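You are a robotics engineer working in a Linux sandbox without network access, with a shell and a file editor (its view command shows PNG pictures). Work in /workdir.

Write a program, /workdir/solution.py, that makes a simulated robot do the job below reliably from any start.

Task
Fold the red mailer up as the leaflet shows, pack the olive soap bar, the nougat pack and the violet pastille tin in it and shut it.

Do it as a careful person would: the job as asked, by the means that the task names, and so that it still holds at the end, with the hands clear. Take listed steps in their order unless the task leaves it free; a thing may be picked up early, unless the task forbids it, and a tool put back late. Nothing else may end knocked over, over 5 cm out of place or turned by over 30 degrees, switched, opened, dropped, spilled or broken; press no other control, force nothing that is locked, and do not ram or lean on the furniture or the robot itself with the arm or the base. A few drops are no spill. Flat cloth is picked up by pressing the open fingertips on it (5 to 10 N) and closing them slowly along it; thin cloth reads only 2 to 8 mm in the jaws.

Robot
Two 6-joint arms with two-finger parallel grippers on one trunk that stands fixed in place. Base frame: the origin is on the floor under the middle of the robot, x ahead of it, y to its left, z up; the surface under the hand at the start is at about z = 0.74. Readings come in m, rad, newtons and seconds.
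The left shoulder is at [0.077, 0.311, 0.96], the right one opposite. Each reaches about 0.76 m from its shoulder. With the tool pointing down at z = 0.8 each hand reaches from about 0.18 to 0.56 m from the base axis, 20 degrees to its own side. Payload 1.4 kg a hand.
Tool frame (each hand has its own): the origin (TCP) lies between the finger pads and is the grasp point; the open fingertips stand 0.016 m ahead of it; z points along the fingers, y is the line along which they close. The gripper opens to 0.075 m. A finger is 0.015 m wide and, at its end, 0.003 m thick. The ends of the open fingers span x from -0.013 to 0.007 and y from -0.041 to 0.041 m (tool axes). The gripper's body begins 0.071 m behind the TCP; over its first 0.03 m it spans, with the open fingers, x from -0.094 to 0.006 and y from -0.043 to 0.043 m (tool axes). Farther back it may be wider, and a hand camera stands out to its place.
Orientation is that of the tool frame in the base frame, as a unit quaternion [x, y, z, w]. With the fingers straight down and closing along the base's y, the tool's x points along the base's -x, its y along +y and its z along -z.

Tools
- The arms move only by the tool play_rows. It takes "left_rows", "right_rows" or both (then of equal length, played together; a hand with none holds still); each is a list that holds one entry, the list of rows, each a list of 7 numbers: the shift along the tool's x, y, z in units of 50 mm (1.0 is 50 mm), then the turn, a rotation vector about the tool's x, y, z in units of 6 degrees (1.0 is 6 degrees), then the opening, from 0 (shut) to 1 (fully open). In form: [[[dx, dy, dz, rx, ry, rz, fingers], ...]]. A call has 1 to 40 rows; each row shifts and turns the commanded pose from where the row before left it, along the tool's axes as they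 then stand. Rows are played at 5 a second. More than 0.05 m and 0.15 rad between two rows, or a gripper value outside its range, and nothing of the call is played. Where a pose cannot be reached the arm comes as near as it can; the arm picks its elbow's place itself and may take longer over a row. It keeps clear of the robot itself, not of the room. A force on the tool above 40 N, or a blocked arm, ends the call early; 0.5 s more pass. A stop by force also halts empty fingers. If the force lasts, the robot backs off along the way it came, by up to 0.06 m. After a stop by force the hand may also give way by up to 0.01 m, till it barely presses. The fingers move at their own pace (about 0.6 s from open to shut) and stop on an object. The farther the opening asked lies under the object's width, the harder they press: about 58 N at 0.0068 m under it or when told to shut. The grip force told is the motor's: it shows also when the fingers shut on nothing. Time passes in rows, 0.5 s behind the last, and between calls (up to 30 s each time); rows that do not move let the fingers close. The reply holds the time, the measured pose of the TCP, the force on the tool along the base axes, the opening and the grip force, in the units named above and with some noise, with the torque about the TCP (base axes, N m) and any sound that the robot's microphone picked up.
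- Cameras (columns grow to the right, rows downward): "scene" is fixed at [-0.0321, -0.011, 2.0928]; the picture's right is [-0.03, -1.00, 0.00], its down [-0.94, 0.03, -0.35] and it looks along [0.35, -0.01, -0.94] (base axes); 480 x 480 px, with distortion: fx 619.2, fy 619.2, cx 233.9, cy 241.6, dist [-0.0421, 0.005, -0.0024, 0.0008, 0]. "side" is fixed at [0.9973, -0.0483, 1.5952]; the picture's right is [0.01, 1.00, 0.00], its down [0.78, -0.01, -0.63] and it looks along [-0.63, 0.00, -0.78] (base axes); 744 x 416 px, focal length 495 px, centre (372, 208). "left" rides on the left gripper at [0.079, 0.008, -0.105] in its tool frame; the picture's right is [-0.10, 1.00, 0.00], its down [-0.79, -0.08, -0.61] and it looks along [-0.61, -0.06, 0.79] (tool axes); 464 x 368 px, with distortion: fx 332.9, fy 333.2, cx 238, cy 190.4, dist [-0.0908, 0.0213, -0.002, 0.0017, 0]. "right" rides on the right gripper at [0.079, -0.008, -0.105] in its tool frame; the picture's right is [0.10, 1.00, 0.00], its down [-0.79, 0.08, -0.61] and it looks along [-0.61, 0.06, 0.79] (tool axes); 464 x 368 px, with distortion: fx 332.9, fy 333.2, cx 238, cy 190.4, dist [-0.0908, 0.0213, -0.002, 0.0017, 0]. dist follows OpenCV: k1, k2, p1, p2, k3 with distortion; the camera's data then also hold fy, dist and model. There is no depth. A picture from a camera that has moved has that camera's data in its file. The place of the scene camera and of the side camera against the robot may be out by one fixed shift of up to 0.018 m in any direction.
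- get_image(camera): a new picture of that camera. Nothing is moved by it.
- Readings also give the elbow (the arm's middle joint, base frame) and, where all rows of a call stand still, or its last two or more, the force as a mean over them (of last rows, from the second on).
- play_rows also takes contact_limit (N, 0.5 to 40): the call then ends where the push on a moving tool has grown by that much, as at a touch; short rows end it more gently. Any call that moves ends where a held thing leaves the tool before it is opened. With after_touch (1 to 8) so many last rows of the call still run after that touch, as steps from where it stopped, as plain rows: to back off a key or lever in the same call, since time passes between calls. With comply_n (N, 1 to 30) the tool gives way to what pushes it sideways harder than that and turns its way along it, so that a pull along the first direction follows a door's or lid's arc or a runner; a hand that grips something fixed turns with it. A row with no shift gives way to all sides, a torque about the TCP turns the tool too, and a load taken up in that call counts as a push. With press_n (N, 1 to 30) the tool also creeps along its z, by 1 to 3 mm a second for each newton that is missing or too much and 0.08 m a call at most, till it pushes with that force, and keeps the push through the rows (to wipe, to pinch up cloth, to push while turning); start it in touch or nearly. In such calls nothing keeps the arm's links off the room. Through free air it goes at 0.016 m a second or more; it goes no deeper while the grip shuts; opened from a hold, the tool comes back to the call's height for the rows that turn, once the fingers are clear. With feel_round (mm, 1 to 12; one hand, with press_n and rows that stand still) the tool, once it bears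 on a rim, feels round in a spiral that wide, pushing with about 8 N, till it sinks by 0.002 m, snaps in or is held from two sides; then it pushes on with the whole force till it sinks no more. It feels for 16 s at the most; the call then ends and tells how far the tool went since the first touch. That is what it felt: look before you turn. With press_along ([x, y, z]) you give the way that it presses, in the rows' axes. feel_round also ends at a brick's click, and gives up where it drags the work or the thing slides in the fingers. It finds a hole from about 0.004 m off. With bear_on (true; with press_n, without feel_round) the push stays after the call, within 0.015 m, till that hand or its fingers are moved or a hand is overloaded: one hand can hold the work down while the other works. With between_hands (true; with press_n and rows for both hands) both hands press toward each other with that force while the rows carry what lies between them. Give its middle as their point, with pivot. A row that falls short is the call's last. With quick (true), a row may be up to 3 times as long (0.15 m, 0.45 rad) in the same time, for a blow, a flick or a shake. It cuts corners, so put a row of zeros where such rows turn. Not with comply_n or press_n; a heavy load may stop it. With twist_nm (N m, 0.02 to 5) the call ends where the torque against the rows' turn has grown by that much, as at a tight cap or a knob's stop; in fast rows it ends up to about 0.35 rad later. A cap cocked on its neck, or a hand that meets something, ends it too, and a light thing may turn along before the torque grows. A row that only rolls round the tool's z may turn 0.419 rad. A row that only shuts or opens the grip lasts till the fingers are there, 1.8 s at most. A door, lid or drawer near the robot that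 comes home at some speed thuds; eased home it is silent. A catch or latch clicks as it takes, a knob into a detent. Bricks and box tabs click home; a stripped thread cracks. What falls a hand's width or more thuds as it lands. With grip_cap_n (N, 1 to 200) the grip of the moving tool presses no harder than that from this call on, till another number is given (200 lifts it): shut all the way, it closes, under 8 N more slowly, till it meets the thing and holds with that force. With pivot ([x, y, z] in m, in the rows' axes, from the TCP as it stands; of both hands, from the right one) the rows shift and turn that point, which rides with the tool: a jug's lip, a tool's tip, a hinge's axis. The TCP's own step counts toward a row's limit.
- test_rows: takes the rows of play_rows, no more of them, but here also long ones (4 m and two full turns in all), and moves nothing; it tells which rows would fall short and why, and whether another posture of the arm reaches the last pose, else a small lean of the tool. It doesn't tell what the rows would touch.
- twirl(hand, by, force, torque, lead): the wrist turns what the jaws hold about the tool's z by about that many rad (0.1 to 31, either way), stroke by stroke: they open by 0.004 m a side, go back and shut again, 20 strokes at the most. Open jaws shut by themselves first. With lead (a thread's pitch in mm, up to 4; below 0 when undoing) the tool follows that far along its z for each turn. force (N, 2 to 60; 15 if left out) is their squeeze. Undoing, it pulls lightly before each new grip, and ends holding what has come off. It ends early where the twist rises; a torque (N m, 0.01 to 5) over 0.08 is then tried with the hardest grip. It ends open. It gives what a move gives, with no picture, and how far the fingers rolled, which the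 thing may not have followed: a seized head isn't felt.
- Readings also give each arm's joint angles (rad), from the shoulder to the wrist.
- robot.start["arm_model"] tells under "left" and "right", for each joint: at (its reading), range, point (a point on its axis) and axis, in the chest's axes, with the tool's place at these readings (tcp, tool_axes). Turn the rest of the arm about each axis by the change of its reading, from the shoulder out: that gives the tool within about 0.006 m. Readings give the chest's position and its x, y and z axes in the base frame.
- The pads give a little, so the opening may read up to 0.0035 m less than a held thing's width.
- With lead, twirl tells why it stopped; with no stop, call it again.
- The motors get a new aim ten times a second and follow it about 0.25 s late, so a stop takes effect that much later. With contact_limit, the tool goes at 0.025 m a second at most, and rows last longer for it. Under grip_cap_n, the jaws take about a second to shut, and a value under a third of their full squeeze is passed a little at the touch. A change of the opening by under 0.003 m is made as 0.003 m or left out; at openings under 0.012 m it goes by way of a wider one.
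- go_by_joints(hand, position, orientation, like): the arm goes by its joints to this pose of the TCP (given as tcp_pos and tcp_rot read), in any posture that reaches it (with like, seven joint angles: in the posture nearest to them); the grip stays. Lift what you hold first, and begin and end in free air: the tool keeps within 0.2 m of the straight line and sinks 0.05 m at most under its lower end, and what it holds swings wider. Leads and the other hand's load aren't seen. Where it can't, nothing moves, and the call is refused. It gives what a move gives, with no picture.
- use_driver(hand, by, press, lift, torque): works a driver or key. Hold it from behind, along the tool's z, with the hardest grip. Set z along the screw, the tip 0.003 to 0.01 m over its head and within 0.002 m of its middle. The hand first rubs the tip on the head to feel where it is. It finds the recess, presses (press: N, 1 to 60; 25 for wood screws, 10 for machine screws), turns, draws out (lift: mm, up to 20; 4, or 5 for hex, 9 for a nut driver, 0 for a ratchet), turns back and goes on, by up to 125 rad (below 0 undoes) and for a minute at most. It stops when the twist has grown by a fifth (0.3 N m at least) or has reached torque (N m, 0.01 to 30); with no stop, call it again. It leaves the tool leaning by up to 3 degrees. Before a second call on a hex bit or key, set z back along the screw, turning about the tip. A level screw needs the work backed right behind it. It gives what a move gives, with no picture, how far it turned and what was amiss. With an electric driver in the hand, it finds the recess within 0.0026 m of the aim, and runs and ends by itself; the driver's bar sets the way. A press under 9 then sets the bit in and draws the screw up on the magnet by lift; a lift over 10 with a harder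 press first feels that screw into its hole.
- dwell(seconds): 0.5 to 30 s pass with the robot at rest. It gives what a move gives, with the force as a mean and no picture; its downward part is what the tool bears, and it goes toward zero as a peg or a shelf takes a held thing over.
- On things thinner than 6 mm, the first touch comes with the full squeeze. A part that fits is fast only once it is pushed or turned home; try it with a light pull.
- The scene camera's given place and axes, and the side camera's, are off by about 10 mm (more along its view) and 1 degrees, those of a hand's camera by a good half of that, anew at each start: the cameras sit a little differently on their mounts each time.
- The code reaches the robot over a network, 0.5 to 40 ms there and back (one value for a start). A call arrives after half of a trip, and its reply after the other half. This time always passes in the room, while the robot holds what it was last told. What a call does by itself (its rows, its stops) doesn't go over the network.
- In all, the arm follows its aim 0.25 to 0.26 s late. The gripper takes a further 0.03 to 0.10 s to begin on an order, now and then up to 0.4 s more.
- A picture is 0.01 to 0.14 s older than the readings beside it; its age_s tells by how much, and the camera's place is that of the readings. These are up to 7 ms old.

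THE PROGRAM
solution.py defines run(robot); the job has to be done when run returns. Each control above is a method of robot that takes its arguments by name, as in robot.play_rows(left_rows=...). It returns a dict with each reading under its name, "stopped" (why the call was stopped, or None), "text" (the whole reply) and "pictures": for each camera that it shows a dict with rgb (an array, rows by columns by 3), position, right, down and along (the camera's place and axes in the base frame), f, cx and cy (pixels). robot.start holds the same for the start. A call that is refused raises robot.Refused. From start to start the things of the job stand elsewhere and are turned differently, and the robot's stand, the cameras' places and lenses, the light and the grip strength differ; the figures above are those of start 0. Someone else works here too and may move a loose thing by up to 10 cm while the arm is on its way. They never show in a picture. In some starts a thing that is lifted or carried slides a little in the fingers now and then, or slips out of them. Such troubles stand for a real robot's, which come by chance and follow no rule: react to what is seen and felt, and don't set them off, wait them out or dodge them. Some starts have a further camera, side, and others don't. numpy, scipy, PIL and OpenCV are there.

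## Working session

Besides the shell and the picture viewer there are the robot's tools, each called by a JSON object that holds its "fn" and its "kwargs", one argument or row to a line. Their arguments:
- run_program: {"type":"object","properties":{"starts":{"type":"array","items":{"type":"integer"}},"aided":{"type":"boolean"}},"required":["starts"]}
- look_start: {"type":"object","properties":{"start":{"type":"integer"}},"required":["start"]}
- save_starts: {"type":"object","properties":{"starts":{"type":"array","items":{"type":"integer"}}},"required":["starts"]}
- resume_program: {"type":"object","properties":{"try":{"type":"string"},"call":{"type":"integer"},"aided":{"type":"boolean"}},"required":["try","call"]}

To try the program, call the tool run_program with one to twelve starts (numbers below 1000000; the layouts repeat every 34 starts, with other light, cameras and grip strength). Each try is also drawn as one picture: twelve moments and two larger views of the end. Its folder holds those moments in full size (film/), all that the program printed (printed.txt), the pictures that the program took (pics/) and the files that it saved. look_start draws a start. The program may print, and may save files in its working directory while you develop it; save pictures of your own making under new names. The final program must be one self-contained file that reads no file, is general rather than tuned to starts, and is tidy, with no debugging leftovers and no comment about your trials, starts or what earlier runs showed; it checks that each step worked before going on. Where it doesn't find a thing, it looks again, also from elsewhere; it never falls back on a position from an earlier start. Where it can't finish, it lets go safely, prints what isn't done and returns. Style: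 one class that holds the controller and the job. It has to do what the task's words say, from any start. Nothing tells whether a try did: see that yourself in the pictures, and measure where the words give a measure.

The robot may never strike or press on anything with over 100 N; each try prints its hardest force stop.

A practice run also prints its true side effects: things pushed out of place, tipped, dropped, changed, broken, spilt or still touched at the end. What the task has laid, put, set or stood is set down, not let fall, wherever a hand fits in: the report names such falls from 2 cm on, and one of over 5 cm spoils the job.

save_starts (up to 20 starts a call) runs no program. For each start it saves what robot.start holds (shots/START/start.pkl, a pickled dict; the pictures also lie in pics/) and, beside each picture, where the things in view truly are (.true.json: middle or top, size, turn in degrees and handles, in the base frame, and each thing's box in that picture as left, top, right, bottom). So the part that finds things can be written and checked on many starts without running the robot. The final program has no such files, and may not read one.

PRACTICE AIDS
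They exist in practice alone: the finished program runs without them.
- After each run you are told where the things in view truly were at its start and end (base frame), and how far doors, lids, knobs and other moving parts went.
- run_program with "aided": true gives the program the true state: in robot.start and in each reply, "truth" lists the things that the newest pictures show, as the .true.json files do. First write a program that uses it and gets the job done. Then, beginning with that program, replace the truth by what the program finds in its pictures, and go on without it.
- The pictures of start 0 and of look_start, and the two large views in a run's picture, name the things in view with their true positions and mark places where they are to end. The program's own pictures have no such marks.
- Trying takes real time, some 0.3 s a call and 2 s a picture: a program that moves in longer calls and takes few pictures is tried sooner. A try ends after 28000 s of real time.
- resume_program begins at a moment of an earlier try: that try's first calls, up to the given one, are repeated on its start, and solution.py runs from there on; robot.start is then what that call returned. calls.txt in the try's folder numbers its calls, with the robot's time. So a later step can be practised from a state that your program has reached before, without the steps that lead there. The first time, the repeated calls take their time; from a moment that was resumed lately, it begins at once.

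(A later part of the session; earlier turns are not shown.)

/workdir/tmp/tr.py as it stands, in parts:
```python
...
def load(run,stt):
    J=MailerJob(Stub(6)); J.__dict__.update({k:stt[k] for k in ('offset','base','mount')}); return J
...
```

{"fn": "resume_program", "kwargs": {
  "try": "071_start15",
  "call": 213,
  "aided": true
}}

```text
start 15: the program ran to its end; ended at 547 s after 49 calls; force stops 0; side effects: gift mailer front is still touched; picture: runs/072_start15/film.png
truly, at the start (base frame, m): red mailer middle [0.355, -0.054, 0.741], turned -61.0 degrees; olive soap bar middle [0.279, 0.228, 0.748], turned 19.0 degrees; red mailer inside top [0.358, -0.052, 0.743], turned -61.0 degrees; nougat pack middle [0.569, -0.164, 0.748], turned -170.0 degrees; violet pastille tin middle [0.601, 0.228, 0.748], turned 90.0 degrees; red mailer front wall middle [0.28, -0.095, 0.741], turned to 0.0 degrees (shut 90.0, open 0.0); red mailer right front ear middle [0.336, -0.194, 0.741], turned to -0.0 degrees (shut 90.0, open 0.0); red mailer right outer wall middle [0.415, -0.164, 0.741], turned to -0.0 degrees (shut 90.0, open 0.0); red mailer back wall middle [0.43, -0.013, 0.741], turned to -0.0 degrees (shut 90.0, open 0.0); red mailer left front ear middle [0.227, 0.005, 0.741], turned to -0.0 degrees (shut 90.0, open 0.0); red mailer right wall top middle [0.432, -0.194, 0.741], turned to 0.0 degrees (shut 90.0, open 0.0); red mailer left outer wall middle [0.295, 0.055, 0.741], turned to -0.0 degrees (shut 90.0, open 0.0); red mailer right back ear middle [0.483, -0.113, 0.741], turned to 0.0 degrees (shut 90.0, open 0.0); red mailer left inner wall middle [0.262, 0.116, 0.741], turned to 0.0 degrees (shut 90.0, open 0.0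); red mailer left wall top middle [0.278, 0.086, 0.741], turned to 0.0 degrees (shut 90.0, open 0.0); red mailer right inner wall middle [0.448, -0.224, 0.741], turned to 0.0 degrees (shut 90.0, open 0.0)
truly, at the end (base frame, m): red mailer middle [0.418, 0.037, 0.742], turned -99.0 degrees; olive soap bar middle [0.279, 0.228, 0.748], turned 19.0 degrees; nougat pack middle [0.49, -0.317, 0.748], turned 91.0 degrees; violet pastille tin middle [0.601, 0.228, 0.748], turned 90.0 degrees; red mailer right wall top middle [0.404, -0.052, 0.805], turned to 79.6 degrees (shut 90.0, open 0.0); red mailer left front ear middle [0.401, 0.134, 0.772], turned to 80.3 degrees (shut 90.0, open 0.0); red mailer right lid wing middle [0.459, -0.076, 0.857], turned to 1.4 degrees (shut 90.0, open 0.0); red mailer front wall middle [0.364, 0.045, 0.773], turned to 89.0 degrees (shut 90.0, open 0.0); red mailer right inner wall middle [0.405, -0.049, 0.775], turned to 99.7 degrees (shut 90.0, open 0.0); red mailer right outer wall middle [0.404, -0.056, 0.773], turned to 89.6 degrees (shut 90.0, open 0.0); red mailer right front ear middle [0.374, -0.048, 0.772], turned to 89.5 degrees (shut 90.0, open 0.0); red mailer left back ear middle [0.463, 0.124, 0.773], turned to 81.8 degrees (shut 90.0, open 0.0); red mailer left outer wall middle [0.437, 0.16, 0.742], turned to 0.8 degrees (shut 90.0, open 0.0); red mailer lid middle [0.475, 0.028, 0.857], turned to 0.2 degrees (shut 90.0, open 0.0); red mailer left wall top middle [0.442, 0.195, 0.742], turned to -0.2 degrees (shut 90.0, open 0.0); red mailer back wall middle [0.472, 0.028, 0.773], turned to 87.8 degrees (shut 90.0, open 0.0)
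truly, parts that move: red mailer front wall turns from 90 (shut) to 0 (open) degrees: 0 at the start, 0 to 89.1 on the way, 89 at the end; red mailer right front ear turns from 90 (shut) to 0 (open) degrees: -0 at the start, -0 to 90 on the way, 89.5 at the end; red mailer right outer wall turns from 90 (shut) to 0 (open) degrees: -0 at the start, -0 to 90.4 on the way, 89.6 at the end; red mailer back wall turns from 90 (shut) to 0 (open) degrees: -0 at the start, -0 to 87.8 on the way, 87.8 at the end; red mailer left front ear turns from 90 (shut) to 0 (open) degrees: -0 at the start, -0 to 80.3 on the way, 80.3 at the end; red mailer right wall top turns from 90 (shut) to 0 (open) degrees: 0 at the start, 0 to 84.5 on the way, 79.6 at the end; red mailer left outer wall turns from 90 (shut) to 0 (open) degrees: -0 at the start, -0 to 3.8 on the way, 0.8 at the end; red mailer right back ear turns from 90 (shut) to 0 (open) degrees: 0 at the start, 0 to 90.4 on the way, 89.5 at the end
```

```bash
cd /workdir; cat $(ls -d runs/* | tail -1)/log.txt | cut -c1-200
```

```text
#216   waited front=89.0 back=84.7 RI=1.4 t0 w0.0 [-1 0 -1]
#219   there front=89.0 RFE=85.0 RBE=80.9 RO=46.0 RT=1.4 RI=1.4 t0 w0.0 [0 -1 -2]
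#222   roll150 front=89.1 back=82.8 RFE=89.5 RBE=89.5 RO=89.7 RT=82.4 RI=75.0 t0 w43.7 [-1 -6 -2]
#225   dwell front=89.1 back=82.9 RFE=89.4 RBE=89.2 RO=88.6 RT=82.5 RI=74.9 t0 w43.7 [-1 -7 -2]
#228   dwell front=89.1 back=82.9 RFE=89.4 RBE=89.2 RO=88.6 RT=82.5 RI=74.9 t0 w43.7 [-1 -7 -2]
#231   dwell front=89.1 back=82.9 RFE=89.4 RBE=89.2 RO=88.6 RT=82.5 RI=74.9 t0 w43.7 [-1 -7 -3]
#234   astride front=89.1 back=82.9 RFE=89.4 RBE=89.3 RO=88.9 RT=84.5 RI=78.9 t0 w43.7 [-6 -8 -4]
#237   closed front=89.0 back=83.0 RFE=90.0 RBE=90.0 RO=90.4 RT=68.3 RI=111.6 t0 w17.1 [-3 -3 -1]
#238 ~ STOP stopped in row 5 (right hand): the held thing left the tool; the commanded pose is now the measured one []
#241   unrolled front=88.9 back=82.9 RFE=89.5 RBE=89.5 RO=89.8 RT=70.9 RI=108.1 t0 w11.8 [-1 -1 -4]
#244   shut front=88.8 back=82.9 RFE=89.9 RBE=89.9 RO=90.4 RT=73.3 RI=106.9 t0 w8.7 [-1 1 -3]
#245 ~ SOUND click, click
#247   rolled front=88.8 back=83.0 RFE=90.0 RBE=90.0 RO=90.4 RT=82.0 RI=98.4 t3 w12.5 [-1 5 6]
#250   rolled2 front=88.9 back=87.3 RFE=90.0 RBE=90.0 RO=90.4 RT=80.9 RI=99.5 t2 w20.9 [-6 3 -9]
#253   rolled3 front=89.0 back=87.4 RFE=90.0 RBE=90.0 RO=90.4 RT=81.1 RI=99.3 t4 w22.8 [-5 5 -1]
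#256   ajar front=89.1 back=87.7 RFE=89.5 RBE=89.5 RO=89.7 RT=79.9 RI=99.9 t0 w25.8 [3 4 6]
#259   open front=89.1 back=87.7 RFE=89.5 RBE=89.5 RO=89.6 RT=79.6 RI=99.7 t0 w44.8 [3 4 6]
#262   off front=89.0 RFE=89.5 RBE=89.5 RO=89.6 RT=79.6 RI=99.7 t0 w60.0 [-1 1 -6]
#262 clock 546.5 real 141 cpu 2
```

```bash
cd /workdir && cat src/25_table.py && cat dev/data.py | head -40 && python3 - <<'EOF'
import pickle,cv2,numpy as np
V=pickle.load(open('/workdir/runs/070_start6/views.pkl','rb'))
vs=[v for v in V if 360<v['n']<=370]
print([(v['n'],v['name']) for v in vs])
ims=[cv2.resize(v['pic']['rgb'][:,:,::-1],(600,int(600*v['pic']['rgb'].shape[0]/v['pic']['rgb'].shape[1]))) for v in vs[:3]]
H=max(i.shape[0] for i in ims)
cv2.imwrite('/workdir/tmp/m.png',np.hstack([np.pad(i,((0,H-i.shape[0]),(0,0),(0,0))) for i in ims]))
EOF
```

```text
    # ------------------------------------------------------------------ the table and the goods

    def survey(self, views):
        """Finds the bare strip of table round the blank: its near, left and right ends and the leaflet's foot."""
        cell = 0.004
        xs, ys = np.arange(0.08, 1.0, cell), np.arange(-0.7, 0.7, cell)
        bare = np.zeros((len(xs), len(ys)))
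        for view in views:
            red_green, green_blue, green = np.moveaxis(view['colour'], -1, 0)
            off = np.maximum(np.abs(red_green) / 0.08, np.abs(green_blue) / 0.12)
            votes = 0.9 * ((off < 1) & (np.abs(green) < 0.45)) - 1.1 * ((off > 1.7) | (green < -1.1))
            bare += self.from_above(view, votes * ~(view['red'] | view['hidden']), xs, ys)

        def end(votes, start, way):
            """The index up to which the votes, counted from a start, are most for bare table."""
            return start + way * int(np.cumsum(votes[start::way]).argmax())

        i, j = np.searchsorted(xs, self.at(0.04, 0, 0)[0]), np.searchsorted(ys, self.at(0.04, 0, 0)[1])
        rows = slice(i - 15, i + 35)
        for _ in range(2):
            right, left = (end(bare[rows].sum(axis=0), j, way) for way in (-1, 1))
            near = end(bare[:, right:left].sum(axis=1), i, -1)
            rows = slice(near, i + 35)
        self.near, self.left, self.right = xs[near], ys[left], ys[right]
        beyond = cv2.blur(bare, (5, 1))
        foot = np.array([xs[end(beyond[:, k] + 0.05, i, 1)] for k in range(right, left + 1)])
        self.far = np.stack([ys[right:left + 1], minimum_filter(median_filter(foot, 41), 5)], axis=1)

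    def room_on_table(self, points):
        """How far points keep from the table's near and left edges, from the mat and from the leaflet."""
        x, y = points[..., 0], points[..., 1]
        return np.array([x - self.near, self.left - y, y - self.right, np.interp(y, *self.far.T) - x])

    def clutter(self, without=None):
        """Points on what stands about: the parts on the mat, the leaflets that lean back behind, and the goods."""
        x, y = np.meshgrid(np.arange(self.near, 0.9, 0.008), np.arange(-0.72, 0.5, 0.008))
        foot = np.where(y < self.right, self.near + 0.4, np.interp(y, *self.far.T))
        mat = y < self.right
        for pose in self.goods.values():
            mat &= np.hypot(x - pose[0], y - pose[1]) > 0.07
        height = np.maximum(0.068 * mat, np.minimum(2 * (x - foot), 0.27) * (y < self.left))
        points = [np.stack([x, y, TABLE + height * part], axis=-1)[height > 0] for part in (0.3, 0.65, 1)]
        for name, pose in self.goods.items():
            outline = self.outline(name, pose)
            points += [np.linspace(outline, outline.mean(axis=0), 4).reshape(-1, 3)] * (name != without)
        return np.vstack(points)

    @staticmethod
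    def outline(name, pose, top=THICK):
        """Points round the top face of one of the goods at a pose (x, y, heading of its length)."""
        width, length, _ = GOODS[name]
        around = np.arange(24) * np.pi / 12
        ring = np.stack([np.cos(around), np.sin(around)], axis=1)
        if width != length:
            ring /= np.abs(ring).max(axis=1)[:, None]
        return np.c_[ring * [length / 2, width / 2], np.zeros(24)] @ turn('z', pose[2]).T + [*pose[:2], TABLE + top]

    @staticmethod
    def likeness(name, view):
        """For each pixel, from -1 to 1, how much it looks like one of the goods; 0 where the robot is in the way."""
        def distance(colour):
            return np.linalg.norm((view['colour'] - colour) * [1, 0.8, 0.15], axis=-1)

        mine = np.min([distance(colour) for colour in GOODS[name][2]], axis=0)
        others = [(0, 0, 0), (0, 0, -0.6), (0.3, -0.13, -0.3), (0.61, -0.26, -0.5), (-0.24, -0.38, -0.8), (-0.23, -0.35, 0.5),
                  (-0.55, -0.9, -0.7)] + [colours[0] for other, (_, _, colours) in GOODS.items() if other != name]
        rest = np.min([distance(colour) for colour in others], axis=0)
        return np.clip(2 * (rest - mine) / (rest + mine), -1, 1) * ~view['hidden']

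    def screened(self, view, point):
        """Where in a view the panels are that stand between the camera and a point."""
        return self.silhouette(view, {name: (axes, origin) for name, (axes, origin) in self.frames().items()
                                      if (view['place'] - origin) @ axes[:, 2] * ((point - origin) @ axes[:, 2]) < 0}) > 0

    def spot(self, name, views, around=None, top=THICK):
        """The pose of one of the goods, on the strip or within 0.13 m of a place; None if the views don't show it."""
        cell, half = 0.003, 22
        low, high = ([self.near, self.right], [self.near + 0.5, self.left]) if around is None else (
            around[:2] - 0.13, around[:2] + 0.13)
        xs, ys = (np.arange(a - half * cell, b + half * cell, cell) for a, b in zip(low, high))
        images = [self.likeness(name, view) for view in views]
        if around is not None:
            images = [image * ~self.screened(view, np.r_[around[:2], TABLE + top]) for view, image in zip(views, images)]
        evidence = np.sum([self.from_above(view, image, xs, ys, top) for view, image in zip(views, images)], axis=0)
        room = self.room_on_table(np.stack(np.meshgrid(xs, ys, indexing='ij'), axis=-1))
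        evidence = np.where((room.min(axis=0) > -0.025) & (room[3] > 0.01), evidence, np.minimum(evidence, 0)).astype('f')
        best = (0.15 * GOODS[name][0] * GOODS[name][1] / cell ** 2, None)
        for heading in range(0, 180, 10):
            shape = np.zeros((2 * half + 1,) * 2, 'f')
            cv2.fillPoly(shape, [np.round(self.outline(name, (0, 0, heading))[:, 1::-1] / cell + half).astype('i')], 1)
            rim = cv2.dilate(shape, np.ones((7, 7), 'u1')) - shape
            scores = (cv2.matchTemplate(evidence, shape, cv2.TM_CCORR)
                      - cv2.matchTemplate(np.maximum(evidence, 0), rim, cv2.TM_CCORR))
            _, score, _, (j, i) = cv2.minMaxLoc(scores)
            if score > best[0]:
                best = (score, np.array([xs[i + half], ys[j + half], heading]))
        if best[1] is None:
            return None
        xs, ys = (np.arange(-0.075, 0.075, 0.0015) + centre for centre in best[1][:2])
        grid = np.stack([*np.meshgrid(xs, ys, indexing='ij'), np.ones((len(xs), len(ys)))], axis=-1).astype('f')
        images = [self.from_above(view, image, xs, ys, top) for view, image in zip(views, images)]

        def shapes(pose):
            upper, lower = self.outline(name, pose, top), self.outline(name, pose, top - THICK)
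            for view in views:
                cast = lower + (view['place'] - lower) * THICK / (view['place'][2] - lower[0, 2])
                faces = ConvexHull(np.vstack([upper, cast])[:, :2]).equations.astype('f')
                yield np.clip(0.5 - (grid @ faces.T).max(axis=-1) / 0.003, 0, 1)

        pose = minimize(lambda pose: -sum((shape * image).sum() for shape, image in zip(shapes(pose), images)), best[1],
                        method='Nelder-Mead', options=dict(
                            initial_simplex=best[1] + np.vstack([np.zeros(3), np.diag([0.004, 0.004, 7])]), maxfev=70)).x
        shown = max((shape * np.sign(image)).sum() / shape.sum() for shape, image in zip(shapes(pose), images))
        return pose if shown > 0.35 else None
# offline data: start pictures with cameras fitted on the true blank
import sys,pickle,json,os,glob,numpy as np,importlib.util
os.chdir('/workdir')
src=''.join(open(f).read() for f in sorted(glob.glob('src/*.py'))); exec(compile(src,'src','exec'))
class Stub:
    class Refused(Exception): pass
    def __init__(s,st): s.start=dict(pickle.load(open(f'shots/{st}/start.pkl','rb')),text='')
def truth(st):
    T={}
    for f in glob.glob(f'shots/{st}/pics/*.true.json'):
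        t=json.load(open(f)); T.update({x['name']:x for x in (t if isinstance(t,list) else t['things'])})
    return T
def start(st):
    J=MailerJob(Stub(st)); T=truth(st); m=T['red mailer']; J.box=np.array([*m['centre'][:2],wrap(m['yaw']+90)])
    V=[J.view(n,J.robot.start['pictures'][n]) for n in J.fixed]
    for v in V: J.fit_camera(v,(20,12,6,3,3),(.012,.015)); J.mount[v['name']]=(v['place'],v['axes'])
    return J,V,T
[(367, 'left'), (369, 'scene'), (370, 'side')]
```

View /workdir/tmp/m.png

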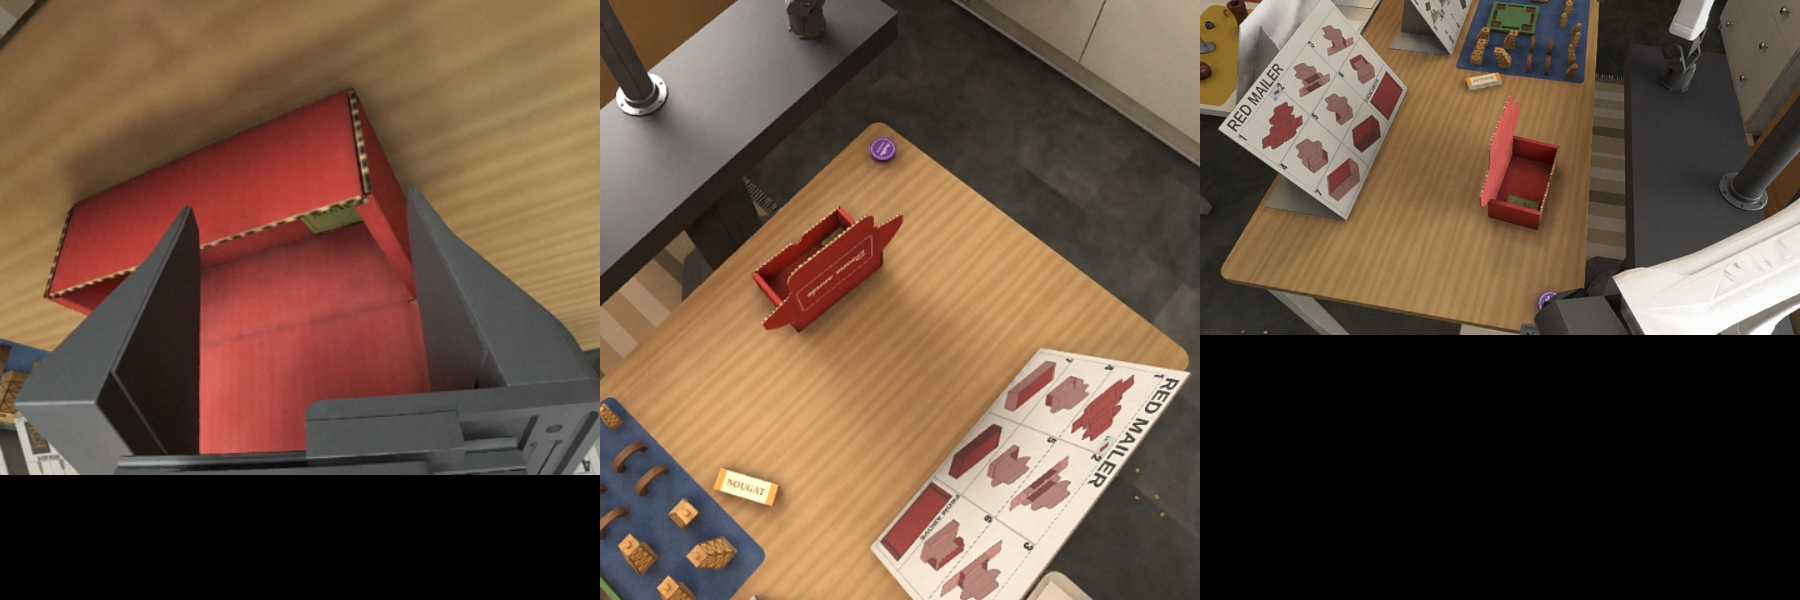

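```bash
cd /workdir && dev/tr 070_start6 348 366 l; cat src/20_see.py | sed -n 1,110p; grep -n "def lean" -A12 src/*.py | cut -d- -f3-
```

```text
#348 l at [121 270 32] err [-2 1 -2] F [-2 -0 1] cmdF [0 0 0] w 71.7
#349 l at [127 269 37] err [4 -0 2] F [-3 0 0] cmdF [0 0 0] w 71.7
#350 l at [124 268 34] err [1 -1 -0] F [-0 0 1] cmdF [0 0 0] w 71.7
#351 l at [123 269 33] err [-1 0 -1] F [-0 -0 0] cmdF [0 0 0] w 71.7
#352 l at [123 268 34] err [-1 -1 -1] F [-1 0 -1] cmdF [0 0 0] w 71.7
#353 l at [139 265 12] err [-1 -1 3] F [-3 0 2] cmdF [0 0 0] w 71.7
#354 l at [140 265 13] err [1 -1 3] F [0 0 2] cmdF [0 0 0] w 45.5
#355 l at [134 266 39] err [-5 -0 -6] F [-5 -1 -0] cmdF [0 0 0] w 45.5
#358 l at [-4 35 107] err [-1 -1 1] F [1 -1 -0] cmdF [0 0 0] w 45.5
#359 l at [-4 37 104] err [-1 2 -2] F [-4 6 -1] cmdF [0 0 0] w 45.5
#360 l at [-2 34 107] err [0 -2 0] F [3 -4 -1] cmdF [0 0 0] w 45.5
#361 l at [-2 37 107] err [0 1 -0] F [-1 2 0] cmdF [0 0 0] w 45.5
#362 l at [-2 50 36] err [0 1 4] F [-1 -0 1] cmdF [0 0 0] w 45.5
#363 l at [-7 55 21] err [-4 3 -0] F [-0 -0 2] cmdF [0 0 -2] w 45.5
#364 l at [-2 52 24] err [1 1 2] F [-1 1 -0] cmdF [0 0 0] w 53.5
#365 l at [0 36 121] err [3 3 -2] F [1 0 -1] cmdF [0 0 0] w 53.5
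#366 l at [-78 70 79] err [4 -0 3] F [-0 1 0] cmdF [0 0 0] w 75.0
    # ------------------------------------------------------------------ the mailer's model

    @staticmethod
    def rim_points():
        """For each panel, points along its outline with the way out of the panel at each."""
        rim = {}
        for name, (_, _, _, outline) in PANELS.items():
            sense = np.sign(cv2.contourArea(outline[:, :2].astype('f'), oriented=True))
            points, ways = [], []
            for a, b in zip(outline, np.roll(outline, -1, axis=0)):
                length = np.linalg.norm(b - a)
                count = max(1, int(length / 0.004) - 1)
                points += [a + (b - a) * (i + 1) / (count + 1) for i in range(count)]
                ways += [sense * np.cross(b - a, [0, 0, 1]) / length] * count
            rim[name] = (np.array(points), np.array(ways))
        return rim

    def frames(self, box=None, fold=None):
        """For each panel, the rotation and shift that take points of the flat pattern to where they are.

        The floor's own angle is its tilt about the back crease."""
        box = self.box if box is None else box
        fold = fold or self.fold
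        frames = {}
        for name, (parent, way, crease, _) in PANELS.items():
            if parent is None:
                axes, origin = turn('z', box[2]), np.array([box[0], box[1], TABLE + CARD / 2])
            else:
                axes, origin = frames[parent]
            bend = turn([way[1], -way[0], 0], fold[name])
            frames[name] = (axes @ bend, origin + axes @ (crease * (way - bend @ way)))
        return frames

    def at(self, a, b, z):
        """A place of the mailer's frame in the base frame."""
        return np.array([self.box[0], self.box[1], TABLE]) + turn('z', self.box[2]) @ [a, b, z]

    # ------------------------------------------------------------------ pictures

    @staticmethod
    def stated_pose(picture):
        u, _, v = np.linalg.svd(np.array([picture['right'], picture['down'], picture['along']]).T)
        return np.array(picture['position']), u @ v

    def view(self, name, picture):
        """A picture with its camera's true pose and its colours as log ratios, which shade hardly changes."""
        light = cv2.GaussianBlur(picture['rgb'].astype('f'), (0, 0), 0.6) + 4
        red_green, green_blue = np.log(light[..., 0] / light[..., 1]), np.log(light[..., 1] / light[..., 2])
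        wood = (red_green > 0.08) & (red_green < 0.5) & (green_blue > np.maximum(0.24, red_green - 0.03))
        colour = np.dstack([red_green, green_blue, np.log(light[..., 1])])
        if name not in self.wood or wood.mean() > 0.2:
            self.wood[name] = np.median(colour[wood], axis=0) if wood.any() else np.array([0.26, 0.41, 4.87])
        view = dict(picture, name=name, light=light, red_green=red_green, ground=wood, colour=colour - self.wood[name],
                    red=(red_green > 0.56) & (red_green - green_blue > 0.3) & (green_blue > -0.2),
                    joints={hand: self.read_joints(hand) for hand in SIDE}, width={hand: self.width(hand) for hand in SIDE})
        self.place_camera(view)
        view['hidden'] = self.robot_mask(view)
        return view

    def robot_mask(self, view):
        """Where in a view the robot may be in the way."""
        mask = np.zeros(view['red'].shape, 'u1')
        cube = np.array(list(itertools.product((-1, 1), repeat=3)))
        parts = [cube * [0.17, 0.44, 0.03] + [0, 0, 0.845]]
        for hand, joints in view['joints'].items():
            tip, axes = self.true_pose(hand, joints)
            fingers = self.finger_points(view['width'][hand] / JAW)
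            pieces = [fingers[fingers[:, 1] * side > 0] for side in (-1, 1)]
            if hand != view['name']:
                pieces += np.split(self.body_points(), [126, 158])
                chain = self.forward(hand, joints + self.offset[hand])[2]
                parts += [np.vstack([a + size * cube, b + size * cube])
                          for a, b, size in zip(chain, chain[1:], (0.045, 0.036, 0.048, 0.038))]
            margin = 0.002 if hand == view['name'] else 0.007
            parts += [(tip + piece @ axes.T + margin * cube[:, None]).reshape(-1, 3) for piece in pieces]
        for points in parts:
            points = points[(points - view['place']) @ view['axes'][:, 2] > 0.03]
            if len(points) > 2:
                cv2.fillConvexPoly(mask, cv2.convexHull(np.round(self.project(view, points)).astype('i')), 1)
        return mask > 0

    def place_camera(self, view):
        name = view['name']
        tip, tool = self.true_pose(name, view['joints'][name]) if name in SIDE else (np.zeros(3), np.eye(3))
        view['place'], view['axes'] = tip + tool @ self.mount[name][0], tool @ self.mount[name][1]

    def look(self, name):
        return self.view(name, self.take(self.robot.get_image(camera=name))['pictures'][name])

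    @staticmethod
    def project(view, points, pose=None):
        """Pixels of points; those behind the camera or far to its side come out well off the picture."""
        place, axes = pose or (view['place'], view['axes'])
        seen = (points - place) @ axes
        depth = np.maximum(seen[..., 2], 0.005)
        x, y = np.clip(seen[..., 0] / depth, -5, 5), np.clip(seen[..., 1] / depth, -5, 5)
        k1, k2, p1, p2, k3 = view.get('dist', np.zeros(5))
        r2 = np.minimum(x * x + y * y, 1.5)
        radial = 1 + r2 * (k1 + r2 * (k2 + r2 * k3))
        x, y = x * radial + 2 * p1 * x * y + p2 * (r2 + 2 * x * x), y * radial + p1 * (r2 + 2 * y * y) + 2 * p2 * x * y
        return np.stack([view['f'] * x + view['cx'], view.get('fy', view['f']) * y + view['cy']], axis=-1)

    @staticmethod
    def sample(image, pixels):
        return map_coordinates(image.astype('f', copy=False), [pixels[..., 1], pixels[..., 0]], order=1)

    def from_above(self, view, image, xs, ys, height=0.0):
        """An image of the view laid out on a level plane, rows along x and columns along y."""
        x, y = np.meshgrid(xs, ys, indexing='ij')
        return self.sample(image, self.project(view, np.stack([x, y, np.full_like(x, TABLE + height)], axis=-1)))
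src/30_cal.py:4:    def lean(yaw=0.0, pitch=0.0, roll=0.0):
        """Tool axes: at zero the fingers point down and close along y, with the camera toward the robot.

        Roll tips the pads so that the fingers point to the left; pitch points them away from the camera."""
        return turn('z', yaw) @ turn('x', roll) @ turn('y', -pitch) @ TOOL_DOWN

    def viewpoints(self, hand, count):
        """Poses as unlike each other as may be from which a hand's camera sees much of the blank."""
        s = SIDE[hand]
        place, axes = self.mount[hand]
        rim = np.vstack([self.rim[name][0] @ frame.T + origin for name, (frame, origin) in self.frames().items()
                         if name not in ('floor', 'back', 'lid')])
        choices = []
```

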